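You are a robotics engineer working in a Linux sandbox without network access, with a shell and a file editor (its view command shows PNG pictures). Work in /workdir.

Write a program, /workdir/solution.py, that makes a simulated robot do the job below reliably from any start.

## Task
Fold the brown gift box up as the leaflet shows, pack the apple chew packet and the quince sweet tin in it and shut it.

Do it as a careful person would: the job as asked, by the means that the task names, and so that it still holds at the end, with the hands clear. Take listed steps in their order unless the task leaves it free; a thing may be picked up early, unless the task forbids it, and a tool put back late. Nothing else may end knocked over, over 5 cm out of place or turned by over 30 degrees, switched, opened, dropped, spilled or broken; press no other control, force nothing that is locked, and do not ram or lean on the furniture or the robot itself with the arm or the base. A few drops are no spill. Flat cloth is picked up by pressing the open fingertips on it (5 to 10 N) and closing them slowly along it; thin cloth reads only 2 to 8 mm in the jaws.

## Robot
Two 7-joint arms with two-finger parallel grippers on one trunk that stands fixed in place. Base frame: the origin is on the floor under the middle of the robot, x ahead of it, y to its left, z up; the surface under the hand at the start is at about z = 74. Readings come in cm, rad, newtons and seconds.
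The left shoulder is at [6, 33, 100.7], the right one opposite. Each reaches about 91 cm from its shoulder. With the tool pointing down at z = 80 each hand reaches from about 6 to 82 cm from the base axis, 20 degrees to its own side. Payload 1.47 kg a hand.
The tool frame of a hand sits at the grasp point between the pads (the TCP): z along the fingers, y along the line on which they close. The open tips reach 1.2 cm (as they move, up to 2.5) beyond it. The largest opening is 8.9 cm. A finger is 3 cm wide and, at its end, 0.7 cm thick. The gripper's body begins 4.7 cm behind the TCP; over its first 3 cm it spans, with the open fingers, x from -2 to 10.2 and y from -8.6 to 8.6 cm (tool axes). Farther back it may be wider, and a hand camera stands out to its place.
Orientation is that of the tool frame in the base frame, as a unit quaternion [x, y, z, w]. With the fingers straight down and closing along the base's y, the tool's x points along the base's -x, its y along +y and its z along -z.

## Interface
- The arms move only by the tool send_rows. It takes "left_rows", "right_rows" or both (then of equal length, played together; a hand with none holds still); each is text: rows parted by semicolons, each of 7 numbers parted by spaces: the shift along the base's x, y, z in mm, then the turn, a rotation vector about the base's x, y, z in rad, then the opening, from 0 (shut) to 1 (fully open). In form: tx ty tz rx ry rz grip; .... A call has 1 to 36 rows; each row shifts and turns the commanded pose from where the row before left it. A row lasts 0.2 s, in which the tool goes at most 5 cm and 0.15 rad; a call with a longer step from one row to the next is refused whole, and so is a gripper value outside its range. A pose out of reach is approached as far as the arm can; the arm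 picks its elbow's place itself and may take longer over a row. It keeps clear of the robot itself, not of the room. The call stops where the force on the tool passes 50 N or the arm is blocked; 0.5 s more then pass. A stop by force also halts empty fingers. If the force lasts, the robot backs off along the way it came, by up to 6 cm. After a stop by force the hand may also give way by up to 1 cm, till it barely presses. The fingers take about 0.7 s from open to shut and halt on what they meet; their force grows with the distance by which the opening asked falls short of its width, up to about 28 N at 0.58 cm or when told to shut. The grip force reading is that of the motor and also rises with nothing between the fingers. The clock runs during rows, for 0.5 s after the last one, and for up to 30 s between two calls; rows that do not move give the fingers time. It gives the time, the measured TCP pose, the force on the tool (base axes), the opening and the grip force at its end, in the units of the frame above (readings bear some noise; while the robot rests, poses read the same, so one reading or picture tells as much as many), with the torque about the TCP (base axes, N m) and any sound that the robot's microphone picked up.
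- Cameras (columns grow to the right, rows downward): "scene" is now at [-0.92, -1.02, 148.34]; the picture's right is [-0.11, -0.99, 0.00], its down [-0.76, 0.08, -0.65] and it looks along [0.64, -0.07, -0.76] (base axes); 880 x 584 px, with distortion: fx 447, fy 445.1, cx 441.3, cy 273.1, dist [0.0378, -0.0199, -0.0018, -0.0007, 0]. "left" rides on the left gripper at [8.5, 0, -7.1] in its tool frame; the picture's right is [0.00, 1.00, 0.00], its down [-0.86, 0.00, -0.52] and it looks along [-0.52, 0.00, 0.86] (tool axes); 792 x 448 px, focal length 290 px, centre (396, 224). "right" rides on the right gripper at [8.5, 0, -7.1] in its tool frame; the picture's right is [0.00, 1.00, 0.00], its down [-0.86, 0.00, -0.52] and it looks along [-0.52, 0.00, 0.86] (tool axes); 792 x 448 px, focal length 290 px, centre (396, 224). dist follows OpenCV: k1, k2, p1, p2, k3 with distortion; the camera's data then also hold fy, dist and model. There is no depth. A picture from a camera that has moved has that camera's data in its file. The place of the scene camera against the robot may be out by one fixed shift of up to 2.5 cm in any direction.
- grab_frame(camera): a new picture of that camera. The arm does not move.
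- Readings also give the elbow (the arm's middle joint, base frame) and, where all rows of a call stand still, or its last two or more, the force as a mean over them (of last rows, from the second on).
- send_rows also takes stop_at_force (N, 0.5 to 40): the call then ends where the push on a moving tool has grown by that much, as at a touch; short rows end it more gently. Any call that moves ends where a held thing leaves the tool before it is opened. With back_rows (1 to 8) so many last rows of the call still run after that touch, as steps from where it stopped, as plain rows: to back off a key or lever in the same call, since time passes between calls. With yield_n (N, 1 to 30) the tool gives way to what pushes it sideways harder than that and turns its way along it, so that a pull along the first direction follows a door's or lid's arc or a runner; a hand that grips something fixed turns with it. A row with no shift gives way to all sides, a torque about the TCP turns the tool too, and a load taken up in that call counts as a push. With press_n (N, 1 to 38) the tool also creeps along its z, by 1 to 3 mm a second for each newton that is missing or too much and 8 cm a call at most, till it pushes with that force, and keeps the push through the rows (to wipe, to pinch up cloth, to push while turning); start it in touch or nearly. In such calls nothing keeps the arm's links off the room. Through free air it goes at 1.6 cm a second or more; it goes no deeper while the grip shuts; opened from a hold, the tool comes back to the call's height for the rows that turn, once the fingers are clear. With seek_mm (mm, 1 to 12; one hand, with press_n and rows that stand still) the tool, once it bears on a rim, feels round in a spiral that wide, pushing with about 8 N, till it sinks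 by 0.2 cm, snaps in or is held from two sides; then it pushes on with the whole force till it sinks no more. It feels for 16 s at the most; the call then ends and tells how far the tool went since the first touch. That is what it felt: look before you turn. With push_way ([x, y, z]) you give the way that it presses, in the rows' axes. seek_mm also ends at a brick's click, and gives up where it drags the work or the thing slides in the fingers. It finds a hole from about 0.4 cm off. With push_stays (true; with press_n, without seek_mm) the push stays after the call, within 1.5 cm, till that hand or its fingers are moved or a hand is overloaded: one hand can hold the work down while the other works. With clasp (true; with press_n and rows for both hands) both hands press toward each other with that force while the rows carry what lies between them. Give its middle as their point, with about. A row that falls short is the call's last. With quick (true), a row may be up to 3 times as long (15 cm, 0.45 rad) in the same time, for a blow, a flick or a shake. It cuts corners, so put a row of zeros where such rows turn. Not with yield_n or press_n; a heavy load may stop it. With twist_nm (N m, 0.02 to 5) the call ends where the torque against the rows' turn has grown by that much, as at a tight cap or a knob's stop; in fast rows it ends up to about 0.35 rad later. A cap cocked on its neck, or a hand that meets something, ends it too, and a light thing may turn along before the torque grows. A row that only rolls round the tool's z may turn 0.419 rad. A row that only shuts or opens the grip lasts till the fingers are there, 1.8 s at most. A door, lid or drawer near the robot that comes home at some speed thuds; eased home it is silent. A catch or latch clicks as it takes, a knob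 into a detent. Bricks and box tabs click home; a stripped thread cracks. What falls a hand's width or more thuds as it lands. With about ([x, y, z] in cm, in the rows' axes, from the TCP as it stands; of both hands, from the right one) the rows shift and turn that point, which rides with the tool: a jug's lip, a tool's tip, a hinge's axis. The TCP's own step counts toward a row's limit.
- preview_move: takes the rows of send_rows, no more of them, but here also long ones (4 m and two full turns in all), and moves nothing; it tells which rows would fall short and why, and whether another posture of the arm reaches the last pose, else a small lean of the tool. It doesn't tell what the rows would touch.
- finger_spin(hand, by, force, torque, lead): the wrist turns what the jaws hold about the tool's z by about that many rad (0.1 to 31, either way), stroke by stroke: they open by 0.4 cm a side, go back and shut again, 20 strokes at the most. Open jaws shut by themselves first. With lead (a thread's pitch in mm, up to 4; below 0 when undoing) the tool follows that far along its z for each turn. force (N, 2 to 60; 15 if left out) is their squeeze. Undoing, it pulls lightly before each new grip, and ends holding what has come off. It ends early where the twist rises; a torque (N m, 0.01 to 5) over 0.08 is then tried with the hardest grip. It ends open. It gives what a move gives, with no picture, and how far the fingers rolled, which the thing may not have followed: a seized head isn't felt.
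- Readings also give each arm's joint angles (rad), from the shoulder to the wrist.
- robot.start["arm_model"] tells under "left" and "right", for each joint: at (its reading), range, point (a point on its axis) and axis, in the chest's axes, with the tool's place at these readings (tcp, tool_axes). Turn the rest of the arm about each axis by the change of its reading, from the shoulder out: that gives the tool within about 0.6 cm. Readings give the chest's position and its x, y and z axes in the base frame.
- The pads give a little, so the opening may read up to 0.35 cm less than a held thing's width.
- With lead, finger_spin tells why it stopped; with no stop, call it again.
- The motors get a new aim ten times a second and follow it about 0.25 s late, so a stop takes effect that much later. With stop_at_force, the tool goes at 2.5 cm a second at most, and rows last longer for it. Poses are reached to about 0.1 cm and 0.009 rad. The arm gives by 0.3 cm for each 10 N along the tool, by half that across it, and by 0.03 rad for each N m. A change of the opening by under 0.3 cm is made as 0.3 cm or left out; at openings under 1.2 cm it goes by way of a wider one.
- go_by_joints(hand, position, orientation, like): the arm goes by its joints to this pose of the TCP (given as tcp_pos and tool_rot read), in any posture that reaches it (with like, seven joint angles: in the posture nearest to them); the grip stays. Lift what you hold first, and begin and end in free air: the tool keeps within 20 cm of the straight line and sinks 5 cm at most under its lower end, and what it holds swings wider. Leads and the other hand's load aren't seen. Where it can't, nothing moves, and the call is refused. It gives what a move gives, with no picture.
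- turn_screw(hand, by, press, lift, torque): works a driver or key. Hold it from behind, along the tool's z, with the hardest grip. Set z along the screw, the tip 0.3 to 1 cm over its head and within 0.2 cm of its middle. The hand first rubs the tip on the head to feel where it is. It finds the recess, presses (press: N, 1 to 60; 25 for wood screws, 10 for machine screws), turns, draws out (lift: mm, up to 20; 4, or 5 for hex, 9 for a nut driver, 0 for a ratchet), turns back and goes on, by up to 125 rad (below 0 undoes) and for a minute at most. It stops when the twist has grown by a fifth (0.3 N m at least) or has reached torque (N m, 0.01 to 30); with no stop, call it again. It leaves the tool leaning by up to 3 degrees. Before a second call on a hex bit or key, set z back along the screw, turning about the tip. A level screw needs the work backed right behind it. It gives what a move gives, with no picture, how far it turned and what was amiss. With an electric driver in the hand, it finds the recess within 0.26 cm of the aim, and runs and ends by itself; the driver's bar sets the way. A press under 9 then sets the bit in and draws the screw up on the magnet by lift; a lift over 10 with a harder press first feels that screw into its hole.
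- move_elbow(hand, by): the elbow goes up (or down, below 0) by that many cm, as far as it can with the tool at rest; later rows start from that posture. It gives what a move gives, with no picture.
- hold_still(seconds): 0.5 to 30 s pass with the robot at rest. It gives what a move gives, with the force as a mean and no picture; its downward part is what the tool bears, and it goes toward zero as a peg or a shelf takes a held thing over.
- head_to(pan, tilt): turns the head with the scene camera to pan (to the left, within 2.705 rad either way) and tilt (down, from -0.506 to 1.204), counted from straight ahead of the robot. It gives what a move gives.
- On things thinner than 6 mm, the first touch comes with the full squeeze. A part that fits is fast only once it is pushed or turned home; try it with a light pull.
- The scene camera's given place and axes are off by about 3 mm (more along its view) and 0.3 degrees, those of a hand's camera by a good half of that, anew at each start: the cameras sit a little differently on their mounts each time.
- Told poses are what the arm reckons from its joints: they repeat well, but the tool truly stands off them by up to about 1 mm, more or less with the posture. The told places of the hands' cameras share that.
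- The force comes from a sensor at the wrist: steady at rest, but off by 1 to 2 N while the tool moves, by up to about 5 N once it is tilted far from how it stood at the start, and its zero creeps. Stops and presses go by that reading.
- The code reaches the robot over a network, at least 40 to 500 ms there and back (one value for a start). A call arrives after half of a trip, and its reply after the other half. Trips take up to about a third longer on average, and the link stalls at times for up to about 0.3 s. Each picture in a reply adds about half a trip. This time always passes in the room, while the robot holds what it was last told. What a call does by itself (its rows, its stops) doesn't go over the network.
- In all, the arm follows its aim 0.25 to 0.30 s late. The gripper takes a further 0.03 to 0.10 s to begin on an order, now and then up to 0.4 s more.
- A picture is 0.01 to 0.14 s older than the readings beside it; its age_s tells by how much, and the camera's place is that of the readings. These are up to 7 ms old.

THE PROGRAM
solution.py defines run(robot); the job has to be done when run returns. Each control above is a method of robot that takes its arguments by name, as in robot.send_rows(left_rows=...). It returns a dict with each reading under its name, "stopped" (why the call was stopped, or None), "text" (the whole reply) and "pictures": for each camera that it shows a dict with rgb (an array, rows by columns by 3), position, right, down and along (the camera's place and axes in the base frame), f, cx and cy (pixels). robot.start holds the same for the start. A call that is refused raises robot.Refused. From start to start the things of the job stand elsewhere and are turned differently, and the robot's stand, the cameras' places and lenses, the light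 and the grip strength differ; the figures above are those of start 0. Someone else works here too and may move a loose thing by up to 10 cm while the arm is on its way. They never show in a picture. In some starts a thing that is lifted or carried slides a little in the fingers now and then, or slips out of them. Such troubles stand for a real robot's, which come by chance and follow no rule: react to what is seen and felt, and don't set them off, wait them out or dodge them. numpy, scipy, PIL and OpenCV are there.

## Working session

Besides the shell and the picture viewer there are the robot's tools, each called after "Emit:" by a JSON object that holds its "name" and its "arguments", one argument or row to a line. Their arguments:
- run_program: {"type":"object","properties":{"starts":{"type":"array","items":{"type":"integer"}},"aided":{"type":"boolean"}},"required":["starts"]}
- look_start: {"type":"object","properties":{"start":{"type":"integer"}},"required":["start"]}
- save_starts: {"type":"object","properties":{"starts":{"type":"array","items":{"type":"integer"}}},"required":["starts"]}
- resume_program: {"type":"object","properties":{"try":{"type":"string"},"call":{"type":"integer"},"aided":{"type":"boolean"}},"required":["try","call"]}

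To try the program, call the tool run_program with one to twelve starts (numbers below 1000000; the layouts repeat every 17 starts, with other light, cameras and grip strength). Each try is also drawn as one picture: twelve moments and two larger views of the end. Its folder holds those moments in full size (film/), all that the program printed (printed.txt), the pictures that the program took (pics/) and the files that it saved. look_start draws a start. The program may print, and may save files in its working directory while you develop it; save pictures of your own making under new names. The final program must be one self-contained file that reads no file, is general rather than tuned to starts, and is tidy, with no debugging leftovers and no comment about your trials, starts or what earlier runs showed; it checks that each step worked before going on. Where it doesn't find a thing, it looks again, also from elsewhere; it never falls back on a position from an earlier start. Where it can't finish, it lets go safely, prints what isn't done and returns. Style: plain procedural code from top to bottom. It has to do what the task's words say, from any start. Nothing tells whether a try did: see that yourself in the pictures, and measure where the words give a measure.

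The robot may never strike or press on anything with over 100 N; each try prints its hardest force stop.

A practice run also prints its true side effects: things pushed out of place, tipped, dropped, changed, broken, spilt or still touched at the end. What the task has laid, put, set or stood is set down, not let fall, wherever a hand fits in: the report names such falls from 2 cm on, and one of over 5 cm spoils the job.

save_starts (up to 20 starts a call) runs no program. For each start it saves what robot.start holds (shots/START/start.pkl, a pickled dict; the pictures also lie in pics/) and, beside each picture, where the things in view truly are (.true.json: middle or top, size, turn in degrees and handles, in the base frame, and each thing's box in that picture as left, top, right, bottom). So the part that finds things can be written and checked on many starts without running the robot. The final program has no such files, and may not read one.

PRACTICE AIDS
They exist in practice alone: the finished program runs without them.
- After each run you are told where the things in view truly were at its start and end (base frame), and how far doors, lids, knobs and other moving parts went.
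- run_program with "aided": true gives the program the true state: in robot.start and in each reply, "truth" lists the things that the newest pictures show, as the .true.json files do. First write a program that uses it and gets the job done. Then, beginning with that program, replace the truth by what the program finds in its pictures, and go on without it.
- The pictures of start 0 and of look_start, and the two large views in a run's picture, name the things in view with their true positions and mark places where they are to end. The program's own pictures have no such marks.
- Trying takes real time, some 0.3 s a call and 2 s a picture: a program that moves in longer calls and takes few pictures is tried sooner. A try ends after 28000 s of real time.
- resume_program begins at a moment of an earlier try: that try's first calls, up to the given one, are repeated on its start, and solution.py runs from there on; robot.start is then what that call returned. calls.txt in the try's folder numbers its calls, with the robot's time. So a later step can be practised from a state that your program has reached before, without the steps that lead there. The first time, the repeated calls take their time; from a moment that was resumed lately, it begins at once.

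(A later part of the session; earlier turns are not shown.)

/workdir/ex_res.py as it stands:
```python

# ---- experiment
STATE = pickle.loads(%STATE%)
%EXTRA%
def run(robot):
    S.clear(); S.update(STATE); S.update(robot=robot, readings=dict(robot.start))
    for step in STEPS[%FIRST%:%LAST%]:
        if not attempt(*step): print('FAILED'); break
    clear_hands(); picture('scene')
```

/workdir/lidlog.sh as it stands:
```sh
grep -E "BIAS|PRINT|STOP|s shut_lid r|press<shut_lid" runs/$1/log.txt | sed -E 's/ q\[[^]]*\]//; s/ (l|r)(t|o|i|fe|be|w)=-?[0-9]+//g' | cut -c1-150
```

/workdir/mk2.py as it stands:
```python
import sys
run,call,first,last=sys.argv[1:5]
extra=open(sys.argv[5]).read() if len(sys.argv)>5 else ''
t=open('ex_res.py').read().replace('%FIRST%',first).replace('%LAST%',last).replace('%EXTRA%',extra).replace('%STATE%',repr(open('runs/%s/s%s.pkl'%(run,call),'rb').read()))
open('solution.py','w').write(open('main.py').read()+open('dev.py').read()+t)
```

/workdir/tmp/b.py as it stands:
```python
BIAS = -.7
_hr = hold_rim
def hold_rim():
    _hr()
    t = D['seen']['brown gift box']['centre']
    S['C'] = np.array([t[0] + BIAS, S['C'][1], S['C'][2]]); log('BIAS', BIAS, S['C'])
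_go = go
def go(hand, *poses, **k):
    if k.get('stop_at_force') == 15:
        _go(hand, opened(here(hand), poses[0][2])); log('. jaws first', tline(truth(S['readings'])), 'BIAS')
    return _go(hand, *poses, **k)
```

Emit:
{"name": "resume_program", "arguments": {
  "try": "044_start207",
  "call": 467,
  "aided": true
}}

```text
start 207: the program ran to its end; ended at 1167 s after 35 calls; force stops 0; side effects: none; picture: runs/047_start207/film.png
truly, at the start (base frame, cm): brown gift box middle [58.5, 4.5, 74.1], turned -94.0 degrees; apple chew packet middle [74.2, -37.3, 74.9], turned -94.0 degrees; brown gift box inside top [58.9, 4.4, 74.3], turned -94.0 degrees; quince sweet tin middle [68.0, 39.0, 74.9], turned -49.0 degrees; brown gift box left front ear middle [51.0, 15.9, 74.1], turned to -0.0 degrees (shut 90.0, open 0.0); brown gift box left inner wall middle [59.8, 23.0, 74.1], turned to 0.0 degrees (shut 90.0, open 0.0); brown gift box left wall top middle [59.6, 19.7, 74.1], turned to 0.0 degrees (shut 90.0, open 0.0); brown gift box left outer wall middle [59.4, 16.3, 74.1], turned to -0.0 degrees (shut 90.0, open 0.0); brown gift box front wall middle [50.1, 5.1, 74.1], turned to 0.0 degrees (shut 90.0, open 0.0); brown gift box left back ear middle [67.6, 14.7, 74.1], turned to 0.0 degrees (shut 90.0, open 0.0); brown gift box back wall middle [67.0, 3.9, 74.1], turned to -0.0 degrees (shut 90.0, open 0.0); brown gift box left lid wing middle [76.0, 13.2, 74.1], turned to 0.0 degrees (shut 90.0, open 0.0); brown gift box right front ear middle [49.5, -5.8, 74.1], turned to -0.0 degrees (shut 90.0, open 0.0); brown gift box lid middle [75.2, 3.3, 74.1], turned to -0.0 degrees (shut 90.0, open 0.0); brown gift box right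 outer wall middle [57.7, -7.4, 74.1], turned to -0.0 degrees (shut 90.0, open 0.0)
truly, at the end (base frame, cm): brown gift box right wall top middle [54.1, -8.9, 80.3], turned to 82.5 degrees (shut 90.0, open 0.0); brown gift box left wall top middle [54.1, 8.1, 80.2], turned to 92.9 degrees (shut 90.0, open 0.0); brown gift box right outer wall middle [54.1, -9.3, 77.2], turned to 89.6 degrees (shut 90.0, open 0.0); brown gift box right inner wall middle [54.1, -8.6, 77.3], turned to 96.8 degrees (shut 90.0, open 0.0); brown gift box left outer wall middle [54.1, 8.4, 77.2], turned to 89.6 degrees (shut 90.0, open 0.0); brown gift box left inner wall middle [54.1, 7.7, 77.2], turned to 86.4 degrees (shut 90.0, open 0.0); brown gift box lid middle [54.1, -0.4, 80.0], turned to 91.1 degrees (shut 90.0, open 0.0); brown gift box front wall middle [48.7, -0.4, 77.2], turned to 89.2 degrees (shut 90.0, open 0.0); brown gift box tuck flap middle [49.0, -0.4, 77.1], turned to 88.4 degrees (shut 90.0, open 0.0)
truly, parts that move: brown gift box left front ear turns from 90 (shut) to 0 (open) degrees: -0 at the start, -0 to -0 on the way, -0 at the end; brown gift box left inner wall turns from 90 (shut) to 0 (open) degrees: 0 at the start, 0 to 92.1 on the way, 86.4 at the end; brown gift box left wall top turns from 90 (shut) to 0 (open) degrees: 0 at the start, 0 to 94.1 on the way, 92.9 at the end; brown gift box left outer wall turns from 90 (shut) to 0 (open) degrees: -0 at the start, -0 to 90.4 on the way, 89.6 at the end; brown gift box front wall turns from 90 (shut) to 0 (open) degrees: 0 at the start, 0 to 89.5 on the way, 89.2 at the end; brown gift box left back ear turns from 90 (shut) to 0 (open) degrees: 0 at the start, 0 to 0 on the way, 0 at the end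; brown gift box back wall turns from 90 (shut) to 0 (open) degrees: -0 at the start, -0 to 91.3 on the way, 91.2 at the end; brown gift box left lid wing turns from 90 (shut) to 0 (open) degrees: 0 at the start, 0 to 95.5 on the way, 95.3 at the end
```

```bash
cd /workdir; sh lidlog.sh 047_start207; sed -i 's/^BIAS = .*/BIAS = .45/' tmp/b.py; python mk2.py 044_start207 467 14 15 tmp/b.py
```

```text
BIAS -0.3 [53.8  -0.32 74.  ]
. 17 1130s shut_lid r p[52.3 -1.9 90. ] F[1. 0. 2.] w8.44 g0 | 54.2,-0.4,0 P=77 l=20 f=90 b=91
. 18 1133s shut_lid r p[50.2 -2.1 84.6] F[-0.  2.  5.] w4.24 g1 | 54.2,-0.4,0 P=105 l=67 f=90 b=91
. 19 1135s shut_lid r p[50.3 -2.1 84.5] F[-1. -1.  4.] w4.76 g0 | 54.2,-0.4,0 P=105 l=66 f=90 b=91
. jaws first 54.2,-0.4,0 P=105 l=66 f=90 b=91 BIAS
. 20 1138s shut_lid r p[47.7 -1.8 82.4] F[ 2. -0.  5.] w6.04 g1 | 54.2,-0.4,0 P=95 f=90 l=84 b=91
. 21 1139s press<shut_lid r p[47.7 -1.8 82.4] F[ 1. -0.  4.] w6.04 g2 | 54.2,-0.4,0 P=95 f=90 l=84 b=91
. 22 1140s press<shut_lid r p[47.6 -1.7 82. ] F[ 1. -0.  5.] w6.04 g2 | 54.2,-0.4,0 P=92 f=89 l=88 b=91
```

Emit:
{"name": "resume_program", "arguments": {
  "try": "044_start207",
  "call": 467,
  "aided": true
}}

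```text
start 207: the program ran to its end; ended at 1165 s after 35 calls; force stops 0; side effects: none; picture: runs/048_start207/film.png
truly, at the start (base frame, cm): brown gift box middle [58.5, 4.5, 74.1], turned -94.0 degrees; apple chew packet middle [74.2, -37.3, 74.9], turned -94.0 degrees; brown gift box inside top [58.9, 4.4, 74.3], turned -94.0 degrees; quince sweet tin middle [68.0, 39.0, 74.9], turned -49.0 degrees; brown gift box left front ear middle [51.0, 15.9, 74.1], turned to -0.0 degrees (shut 90.0, open 0.0); brown gift box left inner wall middle [59.8, 23.0, 74.1], turned to 0.0 degrees (shut 90.0, open 0.0); brown gift box left wall top middle [59.6, 19.7, 74.1], turned to 0.0 degrees (shut 90.0, open 0.0); brown gift box left outer wall middle [59.4, 16.3, 74.1], turned to -0.0 degrees (shut 90.0, open 0.0); brown gift box front wall middle [50.1, 5.1, 74.1], turned to 0.0 degrees (shut 90.0, open 0.0); brown gift box left back ear middle [67.6, 14.7, 74.1], turned to 0.0 degrees (shut 90.0, open 0.0); brown gift box back wall middle [67.0, 3.9, 74.1], turned to -0.0 degrees (shut 90.0, open 0.0); brown gift box left lid wing middle [76.0, 13.2, 74.1], turned to 0.0 degrees (shut 90.0, open 0.0); brown gift box right front ear middle [49.5, -5.8, 74.1], turned to -0.0 degrees (shut 90.0, open 0.0); brown gift box lid middle [75.2, 3.3, 74.1], turned to -0.0 degrees (shut 90.0, open 0.0); brown gift box right outer wall middle [57.7, -7.4, 74.1], turned to -0.0 degrees (shut 90.0, open 0.0)
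truly, at the end (base frame, cm): brown gift box right wall top middle [54.2, -9.0, 80.3], turned to 82.3 degrees (shut 90.0, open 0.0); brown gift box left wall top middle [54.0, 8.1, 80.2], turned to 93.0 degrees (shut 90.0, open 0.0); brown gift box right outer wall middle [54.2, -9.3, 77.2], turned to 89.6 degrees (shut 90.0, open 0.0); brown gift box right inner wall middle [54.2, -8.6, 77.3], turned to 96.9 degrees (shut 90.0, open 0.0); brown gift box left outer wall middle [54.0, 8.4, 77.2], turned to 89.6 degrees (shut 90.0, open 0.0); brown gift box left inner wall middle [54.0, 7.7, 77.2], turned to 86.3 degrees (shut 90.0, open 0.0); brown gift box lid middle [54.1, -0.4, 80.0], turned to 91.2 degrees (shut 90.0, open 0.0); brown gift box front wall middle [48.7, -0.5, 77.2], turned to 89.2 degrees (shut 90.0, open 0.0); brown gift box tuck flap middle [49.0, -0.5, 77.1], turned to 88.4 degrees (shut 90.0, open 0.0); brown gift box back wall middle [59.5, -0.4, 77.2], turned to 91.2 degrees (shut 90.0, open 0.0)
truly, parts that move: brown gift box left front ear turns from 90 (shut) to 0 (open) degrees: -0 at the start, -0 to -0 on the way, -0 at the end; brown gift box left inner wall turns from 90 (shut) to 0 (open) degrees: 0 at the start, 0 to 92.1 on the way, 86.3 at the end; brown gift box left wall top turns from 90 (shut) to 0 (open) degrees: 0 at the start, 0 to 94.2 on the way, 93 at the end; brown gift box left outer wall turns from 90 (shut) to 0 (open) degrees: -0 at the start, -0 to 90.4 on the way, 89.6 at the end; brown gift box front wall turns from 90 (shut) to 0 (open) degrees: 0 at the start, 0 to 89.6 on the way, 89.2 at the end; brown gift box left back ear turns from 90 (shut) to 0 (open) degrees: 0 at the start, 0 to 0 on the way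, 0 at the end; brown gift box back wall turns from 90 (shut) to 0 (open) degrees: -0 at the start, -0 to 91.3 on the way, 91.2 at the end; brown gift box left lid wing turns from 90 (shut) to 0 (open) degrees: 0 at the start, 0 to 95.5 on the way, 95.4 at the end
```

```bash
cd /workdir; sh lidlog.sh 048_start207; sed -i 's/^BIAS = .*/BIAS = -.7/' tmp/b.py; python mk2.py 044_start207 467 14 15 tmp/b.py
```

```text
BIAS 0.45 [54.55 -0.38 74.  ]
. 17 1129s shut_lid r p[53.1 -1.9 89.9] F[ 1. -1.  3.] w8.44 g1 | 54.1,-0.4,0 P=77 l=15 f=90 b=91
. 18 1132s shut_lid r p[51.  -2.1 84.5] F[0. 1. 6.] w4.16 g3 | 54.1,-0.4,0 P=120 l=64 f=90 b=91
. 19 1132s shut_lid r p[50.9 -2.1 84.4] F[-3.  2.  4.] w4.80 g2 | 54.1,-0.4,0 P=111 l=64 f=90 b=91
. jaws first 54.1,-0.4,0 P=111 l=64 f=90 b=91 BIAS
. 20 1135s shut_lid r p[48.4 -1.8 82.4] F[ 2. -0.  5.] w6.08 g2 | 54.1,-0.4,0 P=95 f=90 l=84 b=91
. 21 1136s press<shut_lid r p[48.4 -1.8 82.3] F[ 2. -0.  5.] w6.08 g2 | 54.1,-0.4,0 P=95 f=90 l=84 b=91
. 22 1137s press<shut_lid r p[48.4 -1.9 81.9] F[-1. -0.  4.] w6.04 g1 | 54.1,-0.4,0 P=92 f=89 l=88 b=91
```

Emit:
{"name": "resume_program", "arguments": {
  "try": "044_start207",
  "call": 467,
  "aided": true
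}}

```text
start 207: the program ran to its end; ended at 1166 s after 35 calls; force stops 0; side effects: none; picture: runs/049_start207/film.png
truly, at the start (base frame, cm): brown gift box middle [58.5, 4.5, 74.1], turned -94.0 degrees; apple chew packet middle [74.2, -37.3, 74.9], turned -94.0 degrees; brown gift box inside top [58.9, 4.4, 74.3], turned -94.0 degrees; quince sweet tin middle [68.0, 39.0, 74.9], turned -49.0 degrees; brown gift box left front ear middle [51.0, 15.9, 74.1], turned to -0.0 degrees (shut 90.0, open 0.0); brown gift box left inner wall middle [59.8, 23.0, 74.1], turned to 0.0 degrees (shut 90.0, open 0.0); brown gift box left wall top middle [59.6, 19.7, 74.1], turned to 0.0 degrees (shut 90.0, open 0.0); brown gift box left outer wall middle [59.4, 16.3, 74.1], turned to -0.0 degrees (shut 90.0, open 0.0); brown gift box front wall middle [50.1, 5.1, 74.1], turned to 0.0 degrees (shut 90.0, open 0.0); brown gift box left back ear middle [67.6, 14.7, 74.1], turned to 0.0 degrees (shut 90.0, open 0.0); brown gift box back wall middle [67.0, 3.9, 74.1], turned to -0.0 degrees (shut 90.0, open 0.0); brown gift box left lid wing middle [76.0, 13.2, 74.1], turned to 0.0 degrees (shut 90.0, open 0.0); brown gift box right front ear middle [49.5, -5.8, 74.1], turned to -0.0 degrees (shut 90.0, open 0.0); brown gift box lid middle [75.2, 3.3, 74.1], turned to -0.0 degrees (shut 90.0, open 0.0); brown gift box right outer wall middle [57.7, -7.4, 74.1], turned to -0.0 degrees (shut 90.0, open 0.0)
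truly, at the end (base frame, cm): brown gift box right wall top middle [54.2, -9.0, 80.3], turned to 82.5 degrees (shut 90.0, open 0.0); brown gift box left wall top middle [54.1, 8.1, 80.2], turned to 93.0 degrees (shut 90.0, open 0.0); brown gift box right outer wall middle [54.2, -9.3, 77.2], turned to 89.6 degrees (shut 90.0, open 0.0); brown gift box right inner wall middle [54.2, -8.6, 77.3], turned to 96.8 degrees (shut 90.0, open 0.0); brown gift box left outer wall middle [54.1, 8.4, 77.2], turned to 89.6 degrees (shut 90.0, open 0.0); brown gift box left inner wall middle [54.1, 7.7, 77.2], turned to 86.3 degrees (shut 90.0, open 0.0); brown gift box lid middle [54.2, -0.5, 80.0], turned to 91.1 degrees (shut 90.0, open 0.0); brown gift box front wall middle [48.7, -0.5, 77.2], turned to 89.2 degrees (shut 90.0, open 0.0); brown gift box tuck flap middle [49.0, -0.5, 77.1], turned to 88.4 degrees (shut 90.0, open 0.0)
truly, parts that move: brown gift box left front ear turns from 90 (shut) to 0 (open) degrees: -0 at the start, -0 to -0 on the way, -0 at the end; brown gift box left inner wall turns from 90 (shut) to 0 (open) degrees: 0 at the start, 0 to 92.1 on the way, 86.3 at the end; brown gift box left wall top turns from 90 (shut) to 0 (open) degrees: 0 at the start, 0 to 94.2 on the way, 93 at the end; brown gift box left outer wall turns from 90 (shut) to 0 (open) degrees: -0 at the start, -0 to 90.4 on the way, 89.6 at the end; brown gift box front wall turns from 90 (shut) to 0 (open) degrees: 0 at the start, 0 to 89.6 on the way, 89.2 at the end; brown gift box left back ear turns from 90 (shut) to 0 (open) degrees: 0 at the start, 0 to 0 on the way, 0 at the end; brown gift box back wall turns from 90 (shut) to 0 (open) degrees: -0 at the start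, -0 to 91.3 on the way, 91.2 at the end; brown gift box left lid wing turns from 90 (shut) to 0 (open) degrees: 0 at the start, 0 to 95.5 on the way, 95.4 at the end
```

```bash
cd /workdir; sh lidlog.sh 049_start207
```

```text
BIAS -0.7 [53.4  -0.35 74.  ]
. 17 1130s shut_lid r p[52.  -1.9 89.9] F[ 1. -0.  2.] w8.44 g1 | 54.2,-0.4,0 P=77 l=22 f=90 b=91
. 18 1133s shut_lid r p[49.8 -2.1 84.4] F[1. 0. 4.] w4.24 g1 | 54.2,-0.4,0 P=104 l=69 f=90 b=91
. 19 1135s shut_lid r p[49.9 -2.  84.4] F[-1. -1.  4.] w4.76 g1 | 54.2,-0.4,0 P=104 l=68 f=90 b=91
. jaws first 54.2,-0.4,0 P=104 l=68 f=90 b=91 BIAS
. 20 1137s shut_lid r p[47.3 -1.7 82.3] F[ 2. -0.  5.] w6.04 g2 | 54.2,-0.4,0 P=94 f=89 l=85 b=91
. 21 1138s press<shut_lid r p[47.3 -1.7 82.3] F[ 2. -0.  5.] w6.04 g2 | 54.2,-0.4,0 P=94 f=89 l=85 b=91
. 22 1140s press<shut_lid r p[47.2 -1.7 81.8] F[1. 0. 4.] w6.00 g1 | 54.2,-0.4,0 P=91 f=89 l=89 b=91
```

```bash
cd /workdir; cp main.py solution.py; cp main.py cand_050.py; python -m pyflakes solution.py 2>&1 | head
```

```text
python3.13: No module named pyflakes
```

Emit:
{"name": "run_program", "arguments": {
  "starts": [601,602,603,604,605,606,607,608,609,610,614,615],
  "aided": false
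}}

```text
start 601: the program ran to its end; ended at 756 s after 322 calls; force stops 0; side effects: none; picture: runs/050_start601/film.png
truly, at the start (base frame, cm): brown gift box middle [53.7, 8.3, 74.1], turned -78.0 degrees; apple chew packet middle [64.2, -31.6, 74.9], turned -135.0 degrees; brown gift box inside top [54.1, 8.3, 74.3], turned -78.0 degrees; quince sweet tin middle [64.9, 38.0, 74.9], turned 23.0 degrees; brown gift box right front ear middle [47.8, -4.1, 74.1], turned to -0.0 degrees (shut 90.0, open 0.0); brown gift box left front ear middle [43.3, 17.2, 74.1], turned to -0.0 degrees (shut 90.0, open 0.0); brown gift box right inner wall middle [57.5, -10.0, 74.1], turned to 0.0 degrees (shut 90.0, open 0.0); brown gift box right wall top middle [56.8, -6.7, 74.1], turned to 0.0 degrees (shut 90.0, open 0.0); brown gift box right outer wall middle [56.1, -3.4, 74.1], turned to -0.0 degrees (shut 90.0, open 0.0); brown gift box left wall top middle [50.5, 23.2, 74.1], turned to 0.0 degrees (shut 90.0, open 0.0); brown gift box left inner wall middle [49.8, 26.5, 74.1], turned to 0.0 degrees (shut 90.0, open 0.0); brown gift box left outer wall middle [51.2, 19.9, 74.1], turned to -0.0 degrees (shut 90.0, open 0.0); brown gift box front wall middle [45.4, 6.5, 74.1], turned to 0.0 degrees (shut 90.0, open 0.0); brown gift box left back ear middle [59.6, 20.6, 74.1], turned to 0.0 degrees (shut 90.0, open 0.0); brown gift box right back ear middle [64.1, -0.7, 74.1], turned to 0.0 degrees (shut 90.0, open 0.0); brown gift box back wall middle [62.0, 10.0, 74.1], turned to -0.0 degrees (shut 90.0, open 0.0)
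truly, at the end (base frame, cm): brown gift box middle [54.1, -0.3, 74.1], turned -90.0 degrees; apple chew packet middle [54.8, -0.3, 75.2], turned -89.0 degrees; brown gift box inside top [54.5, -0.3, 74.3], turned -90.0 degrees; quince sweet tin middle [54.6, -0.2, 77.0], turned -90.0 degrees; brown gift box right wall top middle [54.1, -8.8, 80.3], turned to 88.4 degrees (shut 90.0, open 0.0); brown gift box left wall top middle [54.1, 8.2, 80.2], turned to 93.0 degrees (shut 90.0, open 0.0); brown gift box right front ear middle [51.1, -8.8, 77.1], turned to 89.5 degrees (shut 90.0, open 0.0); brown gift box right outer wall middle [54.1, -9.1, 77.2], turned to 89.5 degrees (shut 90.0, open 0.0); brown gift box left front ear middle [51.0, 8.2, 77.1], turned to 89.5 degrees (shut 90.0, open 0.0); brown gift box left outer wall middle [54.1, 8.6, 77.2], turned to 89.6 degrees (shut 90.0, open 0.0); brown gift box right inner wall middle [54.1, -8.4, 77.3], turned to 91.0 degrees (shut 90.0, open 0.0); brown gift box right lid wing middle [54.2, -7.7, 77.8], turned to 98.7 degrees (shut 90.0, open 0.0); brown gift box left inner wall middle [54.1, 7.8, 77.2], turned to 86.3 degrees (shut 90.0, open 0.0); brown gift box left lid wing middle [54.2, 7.1, 77.8], turned to 97.5 degrees (shut 90.0, open 0.0); brown gift box left back ear middle [57.1, 8.2, 77.0], turned to 89.5 degrees (shut 90.0, open 0.0); brown gift box lid middle [54.1, -0.3, 80.0], turned to 91.3 degrees (shut 90.0, open 0.0)
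truly, parts that move: brown gift box right front ear turns from 90 (shut) to 0 (open) degrees: -0 at the start, -0 to 140.2 on the way, 89.5 at the end; brown gift box left front ear turns from 90 (shut) to 0 (open) degrees: -0 at the start, -0 to 144.3 on the way, 89.5 at the end; brown gift box right inner wall turns from 90 (shut) to 0 (open) degrees: 0 at the start, 0 to 120.3 on the way, 91 at the end; brown gift box right wall top turns from 90 (shut) to 0 (open) degrees: 0 at the start, -0.2 to 94.1 on the way, 88.4 at the end; brown gift box right outer wall turns from 90 (shut) to 0 (open) degrees: -0 at the start, -0 to 90.5 on the way, 89.5 at the end; brown gift box left wall top turns from 90 (shut) to 0 (open) degrees: 0 at the start, -0.2 to 99.2 on the way, 93 at the end; brown gift box left inner wall turns from 90 (shut) to 0 (open) degrees: 0 at the start, 0 to 108.1 on the way, 86.3 at the end; brown gift box left outer wall turns from 90 (shut) to 0 (open) degrees: -0 at the start, -0 to 90.6 on the way, 89.6 at the end
The box is folded, packed and shut.

start 602: the program ran to its end; ended at 732 s after 312 calls; force stops 0; side effects: none; picture: runs/050_start602/film.png
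truly, at the start (base frame, cm): brown gift box middle [51.2, -10.1, 74.1], turned -85.0 degrees; apple chew packet middle [63.4, -35.8, 74.9], turned -85.0 degrees; brown gift box inside top [51.6, -10.1, 74.3], turned -85.0 degrees; quince sweet tin middle [70.0, 35.8, 74.9], turned -107.0 degrees; brown gift box right front ear middle [43.9, -21.7, 74.1], turned to -0.0 degrees (shut 90.0, open 0.0); brown gift box right inner wall middle [52.8, -28.7, 74.1], turned to 0.0 degrees (shut 90.0, open 0.0); brown gift box right wall top middle [52.5, -25.4, 74.1], turned to 0.0 degrees (shut 90.0, open 0.0); brown gift box right outer wall middle [52.2, -22.0, 74.1], turned to -0.0 degrees (shut 90.0, open 0.0); brown gift box right back ear middle [60.4, -20.2, 74.1], turned to 0.0 degrees (shut 90.0, open 0.0); brown gift box front wall middle [42.8, -10.9, 74.1], turned to 0.0 degrees (shut 90.0, open 0.0); brown gift box back wall middle [59.6, -9.4, 74.1], turned to -0.0 degrees (shut 90.0, open 0.0); brown gift box right lid wing middle [68.8, -18.6, 74.1], turned to 0.0 degrees (shut 90.0, open 0.0); brown gift box left front ear middle [41.9, -0.1, 74.1], turned to -0.0 degrees (shut 90.0, open 0.0); brown gift box lid middle [67.8, -8.7, 74.1], turned to -0.0 degrees (shut 90.0, open 0.0); brown gift box left outer wall middle [50.1, 1.7, 74.1], turned to -0.0 degrees (shut 90.0, open 0.0); brown gift box left back ear middle [58.5, 1.4, 74.1], turned to 0.0 degrees (shut 90.0, open 0.0)
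truly, at the end (base frame, cm): brown gift box middle [53.8, -0.8, 74.1], turned -88.0 degrees; apple chew packet middle [54.5, -0.8, 75.2], turned -89.0 degrees; brown gift box inside top [54.2, -0.7, 74.3], turned -88.0 degrees; quince sweet tin middle [54.3, -0.5, 77.0], turned -88.0 degrees; brown gift box right wall top middle [54.1, -9.3, 80.3], turned to 89.2 degrees (shut 90.0, open 0.0); brown gift box left wall top middle [53.6, 7.8, 80.2], turned to 93.1 degrees (shut 90.0, open 0.0); brown gift box right front ear middle [51.0, -9.4, 77.1], turned to 89.5 degrees (shut 90.0, open 0.0); brown gift box right outer wall middle [54.1, -9.6, 77.2], turned to 89.5 degrees (shut 90.0, open 0.0); brown gift box right inner wall middle [54.1, -8.9, 77.3], turned to 90.1 degrees (shut 90.0, open 0.0); brown gift box right lid wing middle [54.2, -8.1, 77.8], turned to 98.9 degrees (shut 90.0, open 0.0); brown gift box left front ear middle [50.5, 7.7, 77.1], turned to 89.5 degrees (shut 90.0, open 0.0); brown gift box left outer wall middle [53.6, 8.1, 77.2], turned to 89.6 degrees (shut 90.0, open 0.0); brown gift box left inner wall middle [53.6, 7.4, 77.2], turned to 86.2 degrees (shut 90.0, open 0.0); brown gift box left lid wing middle [53.7, 6.7, 77.8], turned to 96.9 degrees (shut 90.0, open 0.0); brown gift box left back ear middle [56.5, 7.8, 77.0], turned to 89.5 degrees (shut 90.0, open 0.0); brown gift box lid middle [53.9, -0.8, 80.0], turned to 91.4 degrees (shut 90.0, open 0.0)
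truly, parts that move: brown gift box right front ear turns from 90 (shut) to 0 (open) degrees: -0 at the start, -0 to 139.5 on the way, 89.5 at the end; brown gift box right inner wall turns from 90 (shut) to 0 (open) degrees: 0 at the start, 0 to 118.3 on the way, 90.1 at the end; brown gift box right wall top turns from 90 (shut) to 0 (open) degrees: 0 at the start, -0.2 to 94.1 on the way, 89.2 at the end; brown gift box right outer wall turns from 90 (shut) to 0 (open) degrees: -0 at the start, -0.1 to 90.4 on the way, 89.5 at the end; brown gift box right back ear turns from 90 (shut) to 0 (open) degrees: 0 at the start, -16.5 to 140.7 on the way, 89.5 at the end; brown gift box front wall turns from 90 (shut) to 0 (open) degrees: 0 at the start, 0 to 127.2 on the way, 89.3 at the end; brown gift box back wall turns from 90 (shut) to 0 (open) degrees: -0 at the start, -0.4 to 143.7 on the way, 91.1 at the end; brown gift box right lid wing turns from 90 (shut) to 0 (open) degrees: 0 at the start, 0 to 168.9 on the way, 98.9 at the end
The box is folded, packed and shut.

start 603: the program ran to its end; ended at 732 s after 307 calls; force stops 0; side effects: none; picture: runs/050_start603/film.png
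truly, at the start (base frame, cm): brown gift box middle [55.8, -1.7, 74.1], turned -90.0 degrees; apple chew packet middle [68.6, -42.4, 74.9], turned -47.0 degrees; brown gift box inside top [56.2, -1.7, 74.3], turned -90.0 degrees; quince sweet tin middle [63.2, 31.4, 74.9], turned 92.0 degrees; brown gift box right front ear middle [47.5, -12.6, 74.1], turned to -0.0 degrees (shut 90.0, open 0.0); brown gift box left front ear middle [47.5, 9.2, 74.1], turned to -0.0 degrees (shut 90.0, open 0.0); brown gift box right wall top middle [55.8, -17.0, 74.1], turned to 0.0 degrees (shut 90.0, open 0.0); brown gift box right inner wall middle [55.8, -20.3, 74.1], turned to 0.0 degrees (shut 90.0, open 0.0); brown gift box right outer wall middle [55.8, -13.6, 74.1], turned to -0.0 degrees (shut 90.0, open 0.0); brown gift box front wall middle [47.4, -1.7, 74.1], turned to 0.0 degrees (shut 90.0, open 0.0); brown gift box left wall top middle [55.8, 13.6, 74.1], turned to 0.0 degrees (shut 90.0, open 0.0); brown gift box left outer wall middle [55.8, 10.2, 74.1], turned to -0.0 degrees (shut 90.0, open 0.0); brown gift box left inner wall middle [55.8, 16.9, 74.1], turned to 0.0 degrees (shut 90.0, open 0.0); brown gift box right back ear middle [64.1, -12.5, 74.1], turned to 0.0 degrees (shut 90.0, open 0.0); brown gift box left back ear middle [64.1, 9.2, 74.1], turned to 0.0 degrees (shut 90.0, open 0.0); brown gift box back wall middle [64.3, -1.7, 74.1], turned to -0.0 degrees (shut 90.0, open 0.0)
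truly, at the end (base frame, cm): brown gift box middle [54.0, -0.7, 74.1], turned -91.0 degrees; apple chew packet middle [54.5, -0.9, 75.2], turned -91.0 degrees; brown gift box inside top [54.4, -0.7, 74.3], turned -91.0 degrees; quince sweet tin middle [54.3, -0.4, 77.0], turned 89.0 degrees; brown gift box right wall top middle [53.9, -9.3, 80.3], turned to 88.9 degrees (shut 90.0, open 0.0); brown gift box left wall top middle [54.1, 7.8, 80.2], turned to 92.9 degrees (shut 90.0, open 0.0); brown gift box right front ear middle [50.9, -9.2, 77.1], turned to 89.5 degrees (shut 90.0, open 0.0); brown gift box right outer wall middle [53.9, -9.6, 77.2], turned to 89.5 degrees (shut 90.0, open 0.0); brown gift box right inner wall middle [53.9, -8.9, 77.3], turned to 90.5 degrees (shut 90.0, open 0.0); brown gift box right lid wing middle [54.0, -8.2, 77.8], turned to 95.9 degrees (shut 90.0, open 0.0); brown gift box left front ear middle [51.0, 7.8, 77.1], turned to 89.5 degrees (shut 90.0, open 0.0); brown gift box left outer wall middle [54.1, 8.1, 77.2], turned to 89.6 degrees (shut 90.0, open 0.0); brown gift box left inner wall middle [54.1, 7.4, 77.2], turned to 86.5 degrees (shut 90.0, open 0.0); brown gift box left lid wing middle [54.2, 6.8, 77.8], turned to 95.2 degrees (shut 90.0, open 0.0); brown gift box left back ear middle [57.1, 7.7, 77.0], turned to 89.5 degrees (shut 90.0, open 0.0); brown gift box lid middle [54.1, -0.7, 80.0], turned to 91.1 degrees (shut 90.0, open 0.0)
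truly, parts that move: brown gift box right front ear turns from 90 (shut) to 0 (open) degrees: -0 at the start, -0 to 140.9 on the way, 89.5 at the end; brown gift box left front ear turns from 90 (shut) to 0 (open) degrees: -0 at the start, -0 to 142 on the way, 89.5 at the end; brown gift box right wall top turns from 90 (shut) to 0 (open) degrees: 0 at the start, -0.2 to 93.9 on the way, 88.9 at the end; brown gift box right inner wall turns from 90 (shut) to 0 (open) degrees: 0 at the start, 0 to 118.4 on the way, 90.5 at the end; brown gift box right outer wall turns from 90 (shut) to 0 (open) degrees: -0 at the start, -0.1 to 90.5 on the way, 89.5 at the end; brown gift box front wall turns from 90 (shut) to 0 (open) degrees: 0 at the start, 0 to 127.4 on the way, 89.2 at the end; brown gift box left wall top turns from 90 (shut) to 0 (open) degrees: 0 at the start, -0.2 to 99.1 on the way, 92.9 at the end; brown gift box left outer wall turns from 90 (shut) to 0 (open) degrees: -0 at the start, -0 to 90.4 on the way, 89.6 at the end
The box is folded, packed and shut.

start 604: the program ran to its end; ended at 736 s after 322 calls; force stops 0; side effects: none; picture: runs/050_start604/film.png
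truly, at the start (base frame, cm): brown gift box middle [52.9, -1.0, 74.1], turned -102.0 degrees; apple chew packet middle [63.1, -40.5, 74.9], turned 57.0 degrees; brown gift box inside top [53.3, -1.1, 74.3], turned -102.0 degrees; quince sweet tin middle [66.2, 30.7, 74.9], turned 154.0 degrees; brown gift box left front ear middle [47.0, 11.3, 74.1], turned to -0.0 degrees (shut 90.0, open 0.0); brown gift box right inner wall middle [49.0, -19.2, 74.1], turned to 0.0 degrees (shut 90.0, open 0.0); brown gift box right wall top middle [49.7, -16.0, 74.1], turned to 0.0 degrees (shut 90.0, open 0.0); brown gift box right front ear middle [42.5, -9.9, 74.1], turned to -0.0 degrees (shut 90.0, open 0.0); brown gift box right outer wall middle [50.4, -12.7, 74.1], turned to -0.0 degrees (shut 90.0, open 0.0); brown gift box left inner wall middle [56.7, 17.2, 74.1], turned to 0.0 degrees (shut 90.0, open 0.0); brown gift box left wall top middle [56.0, 13.9, 74.1], turned to 0.0 degrees (shut 90.0, open 0.0); brown gift box left outer wall middle [55.3, 10.6, 74.1], turned to -0.0 degrees (shut 90.0, open 0.0); brown gift box front wall middle [44.6, 0.7, 74.1], turned to 0.0 degrees (shut 90.0, open 0.0); brown gift box right back ear middle [58.8, -13.4, 74.1], turned to 0.0 degrees (shut 90.0, open 0.0); brown gift box left back ear middle [63.3, 7.9, 74.1], turned to 0.0 degrees (shut 90.0, open 0.0); brown gift box back wall middle [61.2, -2.8, 74.1], turned to -0.0 degrees (shut 90.0, open 0.0)
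truly, at the end (base frame, cm): brown gift box middle [54.0, 0.0, 74.1], turned -90.0 degrees; apple chew packet middle [54.6, 0.0, 75.2], turned 90.0 degrees; brown gift box inside top [54.4, 0.0, 74.3], turned -90.0 degrees; quince sweet tin middle [54.4, -0.2, 77.0], turned 90.0 degrees; brown gift box right wall top middle [53.9, -8.5, 80.3], turned to 88.8 degrees (shut 90.0, open 0.0); brown gift box left wall top middle [54.0, 8.5, 80.2], turned to 92.9 degrees (shut 90.0, open 0.0); brown gift box right front ear middle [50.9, -8.5, 77.1], turned to 89.5 degrees (shut 90.0, open 0.0); brown gift box left front ear middle [50.9, 8.5, 77.1], turned to 89.5 degrees (shut 90.0, open 0.0); brown gift box right outer wall middle [53.9, -8.9, 77.2], turned to 89.5 degrees (shut 90.0, open 0.0); brown gift box left outer wall middle [54.0, 8.8, 77.2], turned to 89.6 degrees (shut 90.0, open 0.0); brown gift box right inner wall middle [53.9, -8.2, 77.3], turned to 90.5 degrees (shut 90.0, open 0.0); brown gift box left inner wall middle [54.0, 8.1, 77.2], turned to 86.4 degrees (shut 90.0, open 0.0); brown gift box right lid wing middle [54.0, -7.5, 77.8], turned to 95.3 degrees (shut 90.0, open 0.0); brown gift box left lid wing middle [54.1, 7.5, 77.8], turned to 95.5 degrees (shut 90.0, open 0.0); brown gift box left back ear middle [56.9, 8.5, 77.0], turned to 89.5 degrees (shut 90.0, open 0.0); brown gift box lid middle [54.0, 0.0, 80.0], turned to 91.1 degrees (shut 90.0, open 0.0)
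truly, parts that move: brown gift box left front ear turns from 90 (shut) to 0 (open) degrees: -0 at the start, -0 to 141.2 on the way, 89.5 at the end; brown gift box right inner wall turns from 90 (shut) to 0 (open) degrees: 0 at the start, 0 to 119.4 on the way, 90.5 at the end; brown gift box right wall top turns from 90 (shut) to 0 (open) degrees: 0 at the start, -0.2 to 93.9 on the way, 88.8 at the end; brown gift box right front ear turns from 90 (shut) to 0 (open) degrees: -0 at the start, -0 to 140.7 on the way, 89.5 at the end; brown gift box right outer wall turns from 90 (shut) to 0 (open) degrees: -0 at the start, -0 to 90.5 on the way, 89.5 at the end; brown gift box left inner wall turns from 90 (shut) to 0 (open) degrees: 0 at the start, 0 to 109.5 on the way, 86.4 at the end; brown gift box left wall top turns from 90 (shut) to 0 (open) degrees: 0 at the start, -0.2 to 99.3 on the way, 92.9 at the end; brown gift box left outer wall turns from 90 (shut) to 0 (open) degrees: -0 at the start, -0 to 90.4 on the way, 89.6 at the end
While packing the apple chew packet: the apple chew packet has been moved.
The box is folded, packed and shut.

start 605: the program ran to its end; ended at 745 s after 325 calls; force stops 0; side effects: none; picture: runs/050_start605/film.png
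truly, at the start (base frame, cm): brown gift box middle [54.3, -1.8, 74.1], turned -85.0 degrees; apple chew packet middle [65.4, -37.4, 74.9], turned -80.0 degrees; brown gift box inside top [54.7, -1.7, 74.3], turned -85.0 degrees; quince sweet tin middle [62.9, 34.0, 74.9], turned 84.0 degrees; brown gift box right inner wall middle [55.8, -20.3, 74.1], turned to 0.0 degrees (shut 90.0, open 0.0); brown gift box right wall top middle [55.5, -17.0, 74.1], turned to 0.0 degrees (shut 90.0, open 0.0); brown gift box right outer wall middle [55.2, -13.6, 74.1], turned to -0.0 degrees (shut 90.0, open 0.0); brown gift box right front ear middle [46.9, -13.3, 74.1], turned to -0.0 degrees (shut 90.0, open 0.0); brown gift box right back ear middle [63.4, -12.0, 74.1], turned to 0.0 degrees (shut 90.0, open 0.0); brown gift box right lid wing middle [71.8, -10.4, 74.1], turned to 0.0 degrees (shut 90.0, open 0.0); brown gift box front wall middle [45.9, -2.4, 74.1], turned to 0.0 degrees (shut 90.0, open 0.0); brown gift box left inner wall middle [52.8, 16.8, 74.1], turned to 0.0 degrees (shut 90.0, open 0.0); brown gift box left front ear middle [45.1, 8.4, 74.1], turned to -0.0 degrees (shut 90.0, open 0.0); brown gift box back wall middle [62.7, -1.1, 74.1], turned to -0.0 degrees (shut 90.0, open 0.0); brown gift box left wall top middle [53.1, 13.5, 74.1], turned to 0.0 degrees (shut 90.0, open 0.0); brown gift box left outer wall middle [53.3, 10.1, 74.1], turned to -0.0 degrees (shut 90.0, open 0.0)
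truly, at the end (base frame, cm): brown gift box middle [54.0, -0.3, 74.1], turned -90.0 degrees; apple chew packet middle [54.5, 0.0, 75.2], turned -90.0 degrees; brown gift box inside top [54.4, -0.3, 74.3], turned -90.0 degrees; quince sweet tin middle [54.0, -0.1, 77.0], turned 89.0 degrees; brown gift box right wall top middle [53.9, -8.8, 80.3], turned to 88.8 degrees (shut 90.0, open 0.0); brown gift box left wall top middle [54.0, 8.2, 80.2], turned to 92.9 degrees (shut 90.0, open 0.0); brown gift box right front ear middle [50.8, -8.8, 77.1], turned to 89.5 degrees (shut 90.0, open 0.0); brown gift box right outer wall middle [53.9, -9.1, 77.2], turned to 89.5 degrees (shut 90.0, open 0.0); brown gift box left front ear middle [51.0, 8.3, 77.1], turned to 89.5 degrees (shut 90.0, open 0.0); brown gift box right inner wall middle [53.9, -8.4, 77.3], turned to 90.5 degrees (shut 90.0, open 0.0); brown gift box left outer wall middle [54.0, 8.6, 77.2], turned to 89.6 degrees (shut 90.0, open 0.0); brown gift box right lid wing middle [54.0, -7.8, 77.8], turned to 95.3 degrees (shut 90.0, open 0.0); brown gift box left inner wall middle [54.0, 7.9, 77.2], turned to 86.5 degrees (shut 90.0, open 0.0); brown gift box left lid wing middle [54.1, 7.2, 77.8], turned to 95.9 degrees (shut 90.0, open 0.0); brown gift box left back ear middle [57.0, 8.2, 77.0], turned to 89.5 degrees (shut 90.0, open 0.0); brown gift box lid middle [54.0, -0.3, 80.0], turned to 91.1 degrees (shut 90.0, open 0.0)
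truly, parts that move: brown gift box right inner wall turns from 90 (shut) to 0 (open) degrees: 0 at the start, 0 to 117.8 on the way, 90.5 at the end; brown gift box right wall top turns from 90 (shut) to 0 (open) degrees: 0 at the start, -0.2 to 93.9 on the way, 88.8 at the end; brown gift box right outer wall turns from 90 (shut) to 0 (open) degrees: -0 at the start, -0 to 90.5 on the way, 89.5 at the end; brown gift box right front ear turns from 90 (shut) to 0 (open) degrees: -0 at the start, -0 to 141.6 on the way, 89.5 at the end; brown gift box right back ear turns from 90 (shut) to 0 (open) degrees: 0 at the start, -18 to 141.2 on the way, 89.5 at the end; brown gift box right lid wing turns from 90 (shut) to 0 (open) degrees: 0 at the start, 0 to 166 on the way, 95.3 at the end; brown gift box front wall turns from 90 (shut) to 0 (open) degrees: 0 at the start, 0 to 127.6 on the way, 89.2 at the end; brown gift box left inner wall turns from 90 (shut) to 0 (open) degrees: 0 at the start, 0 to 109.6 on the way, 86.5 at the end
While packing the apple chew packet: the apple chew packet is not in the jaws.
The box is folded, packed and shut.

start 606: the program ran to its end; ended at 794 s after 327 calls; force stops 0; side effects: none; picture: runs/050_start606/film.png
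truly, at the start (base frame, cm): brown gift box middle [54.8, -3.2, 74.1], turned -100.0 degrees; apple chew packet middle [69.4, -40.3, 74.9], turned -56.0 degrees; brown gift box inside top [55.2, -3.3, 74.3], turned -100.0 degrees; quince sweet tin middle [65.6, 28.8, 74.9], turned 170.0 degrees; brown gift box right inner wall middle [51.6, -21.5, 74.1], turned to 0.0 degrees (shut 90.0, open 0.0); brown gift box right wall top middle [52.2, -18.2, 74.1], turned to 0.0 degrees (shut 90.0, open 0.0); brown gift box right outer wall middle [52.8, -14.9, 74.1], turned to -0.0 degrees (shut 90.0, open 0.0); brown gift box right back ear middle [61.1, -15.3, 74.1], turned to 0.0 degrees (shut 90.0, open 0.0); brown gift box left front ear middle [48.6, 9.0, 74.1], turned to -0.0 degrees (shut 90.0, open 0.0); brown gift box right lid wing middle [69.6, -15.9, 74.1], turned to 0.0 degrees (shut 90.0, open 0.0); brown gift box right front ear middle [44.8, -12.4, 74.1], turned to -0.0 degrees (shut 90.0, open 0.0); brown gift box left inner wall middle [58.1, 15.1, 74.1], turned to 0.0 degrees (shut 90.0, open 0.0); brown gift box left wall top middle [57.5, 11.9, 74.1], turned to 0.0 degrees (shut 90.0, open 0.0); brown gift box left outer wall middle [56.9, 8.5, 74.1], turned to -0.0 degrees (shut 90.0, open 0.0); brown gift box front wall middle [46.6, -1.7, 74.1], turned to 0.0 degrees (shut 90.0, open 0.0); brown gift box back wall middle [63.2, -4.7, 74.1], turned to -0.0 degrees (shut 90.0, open 0.0)
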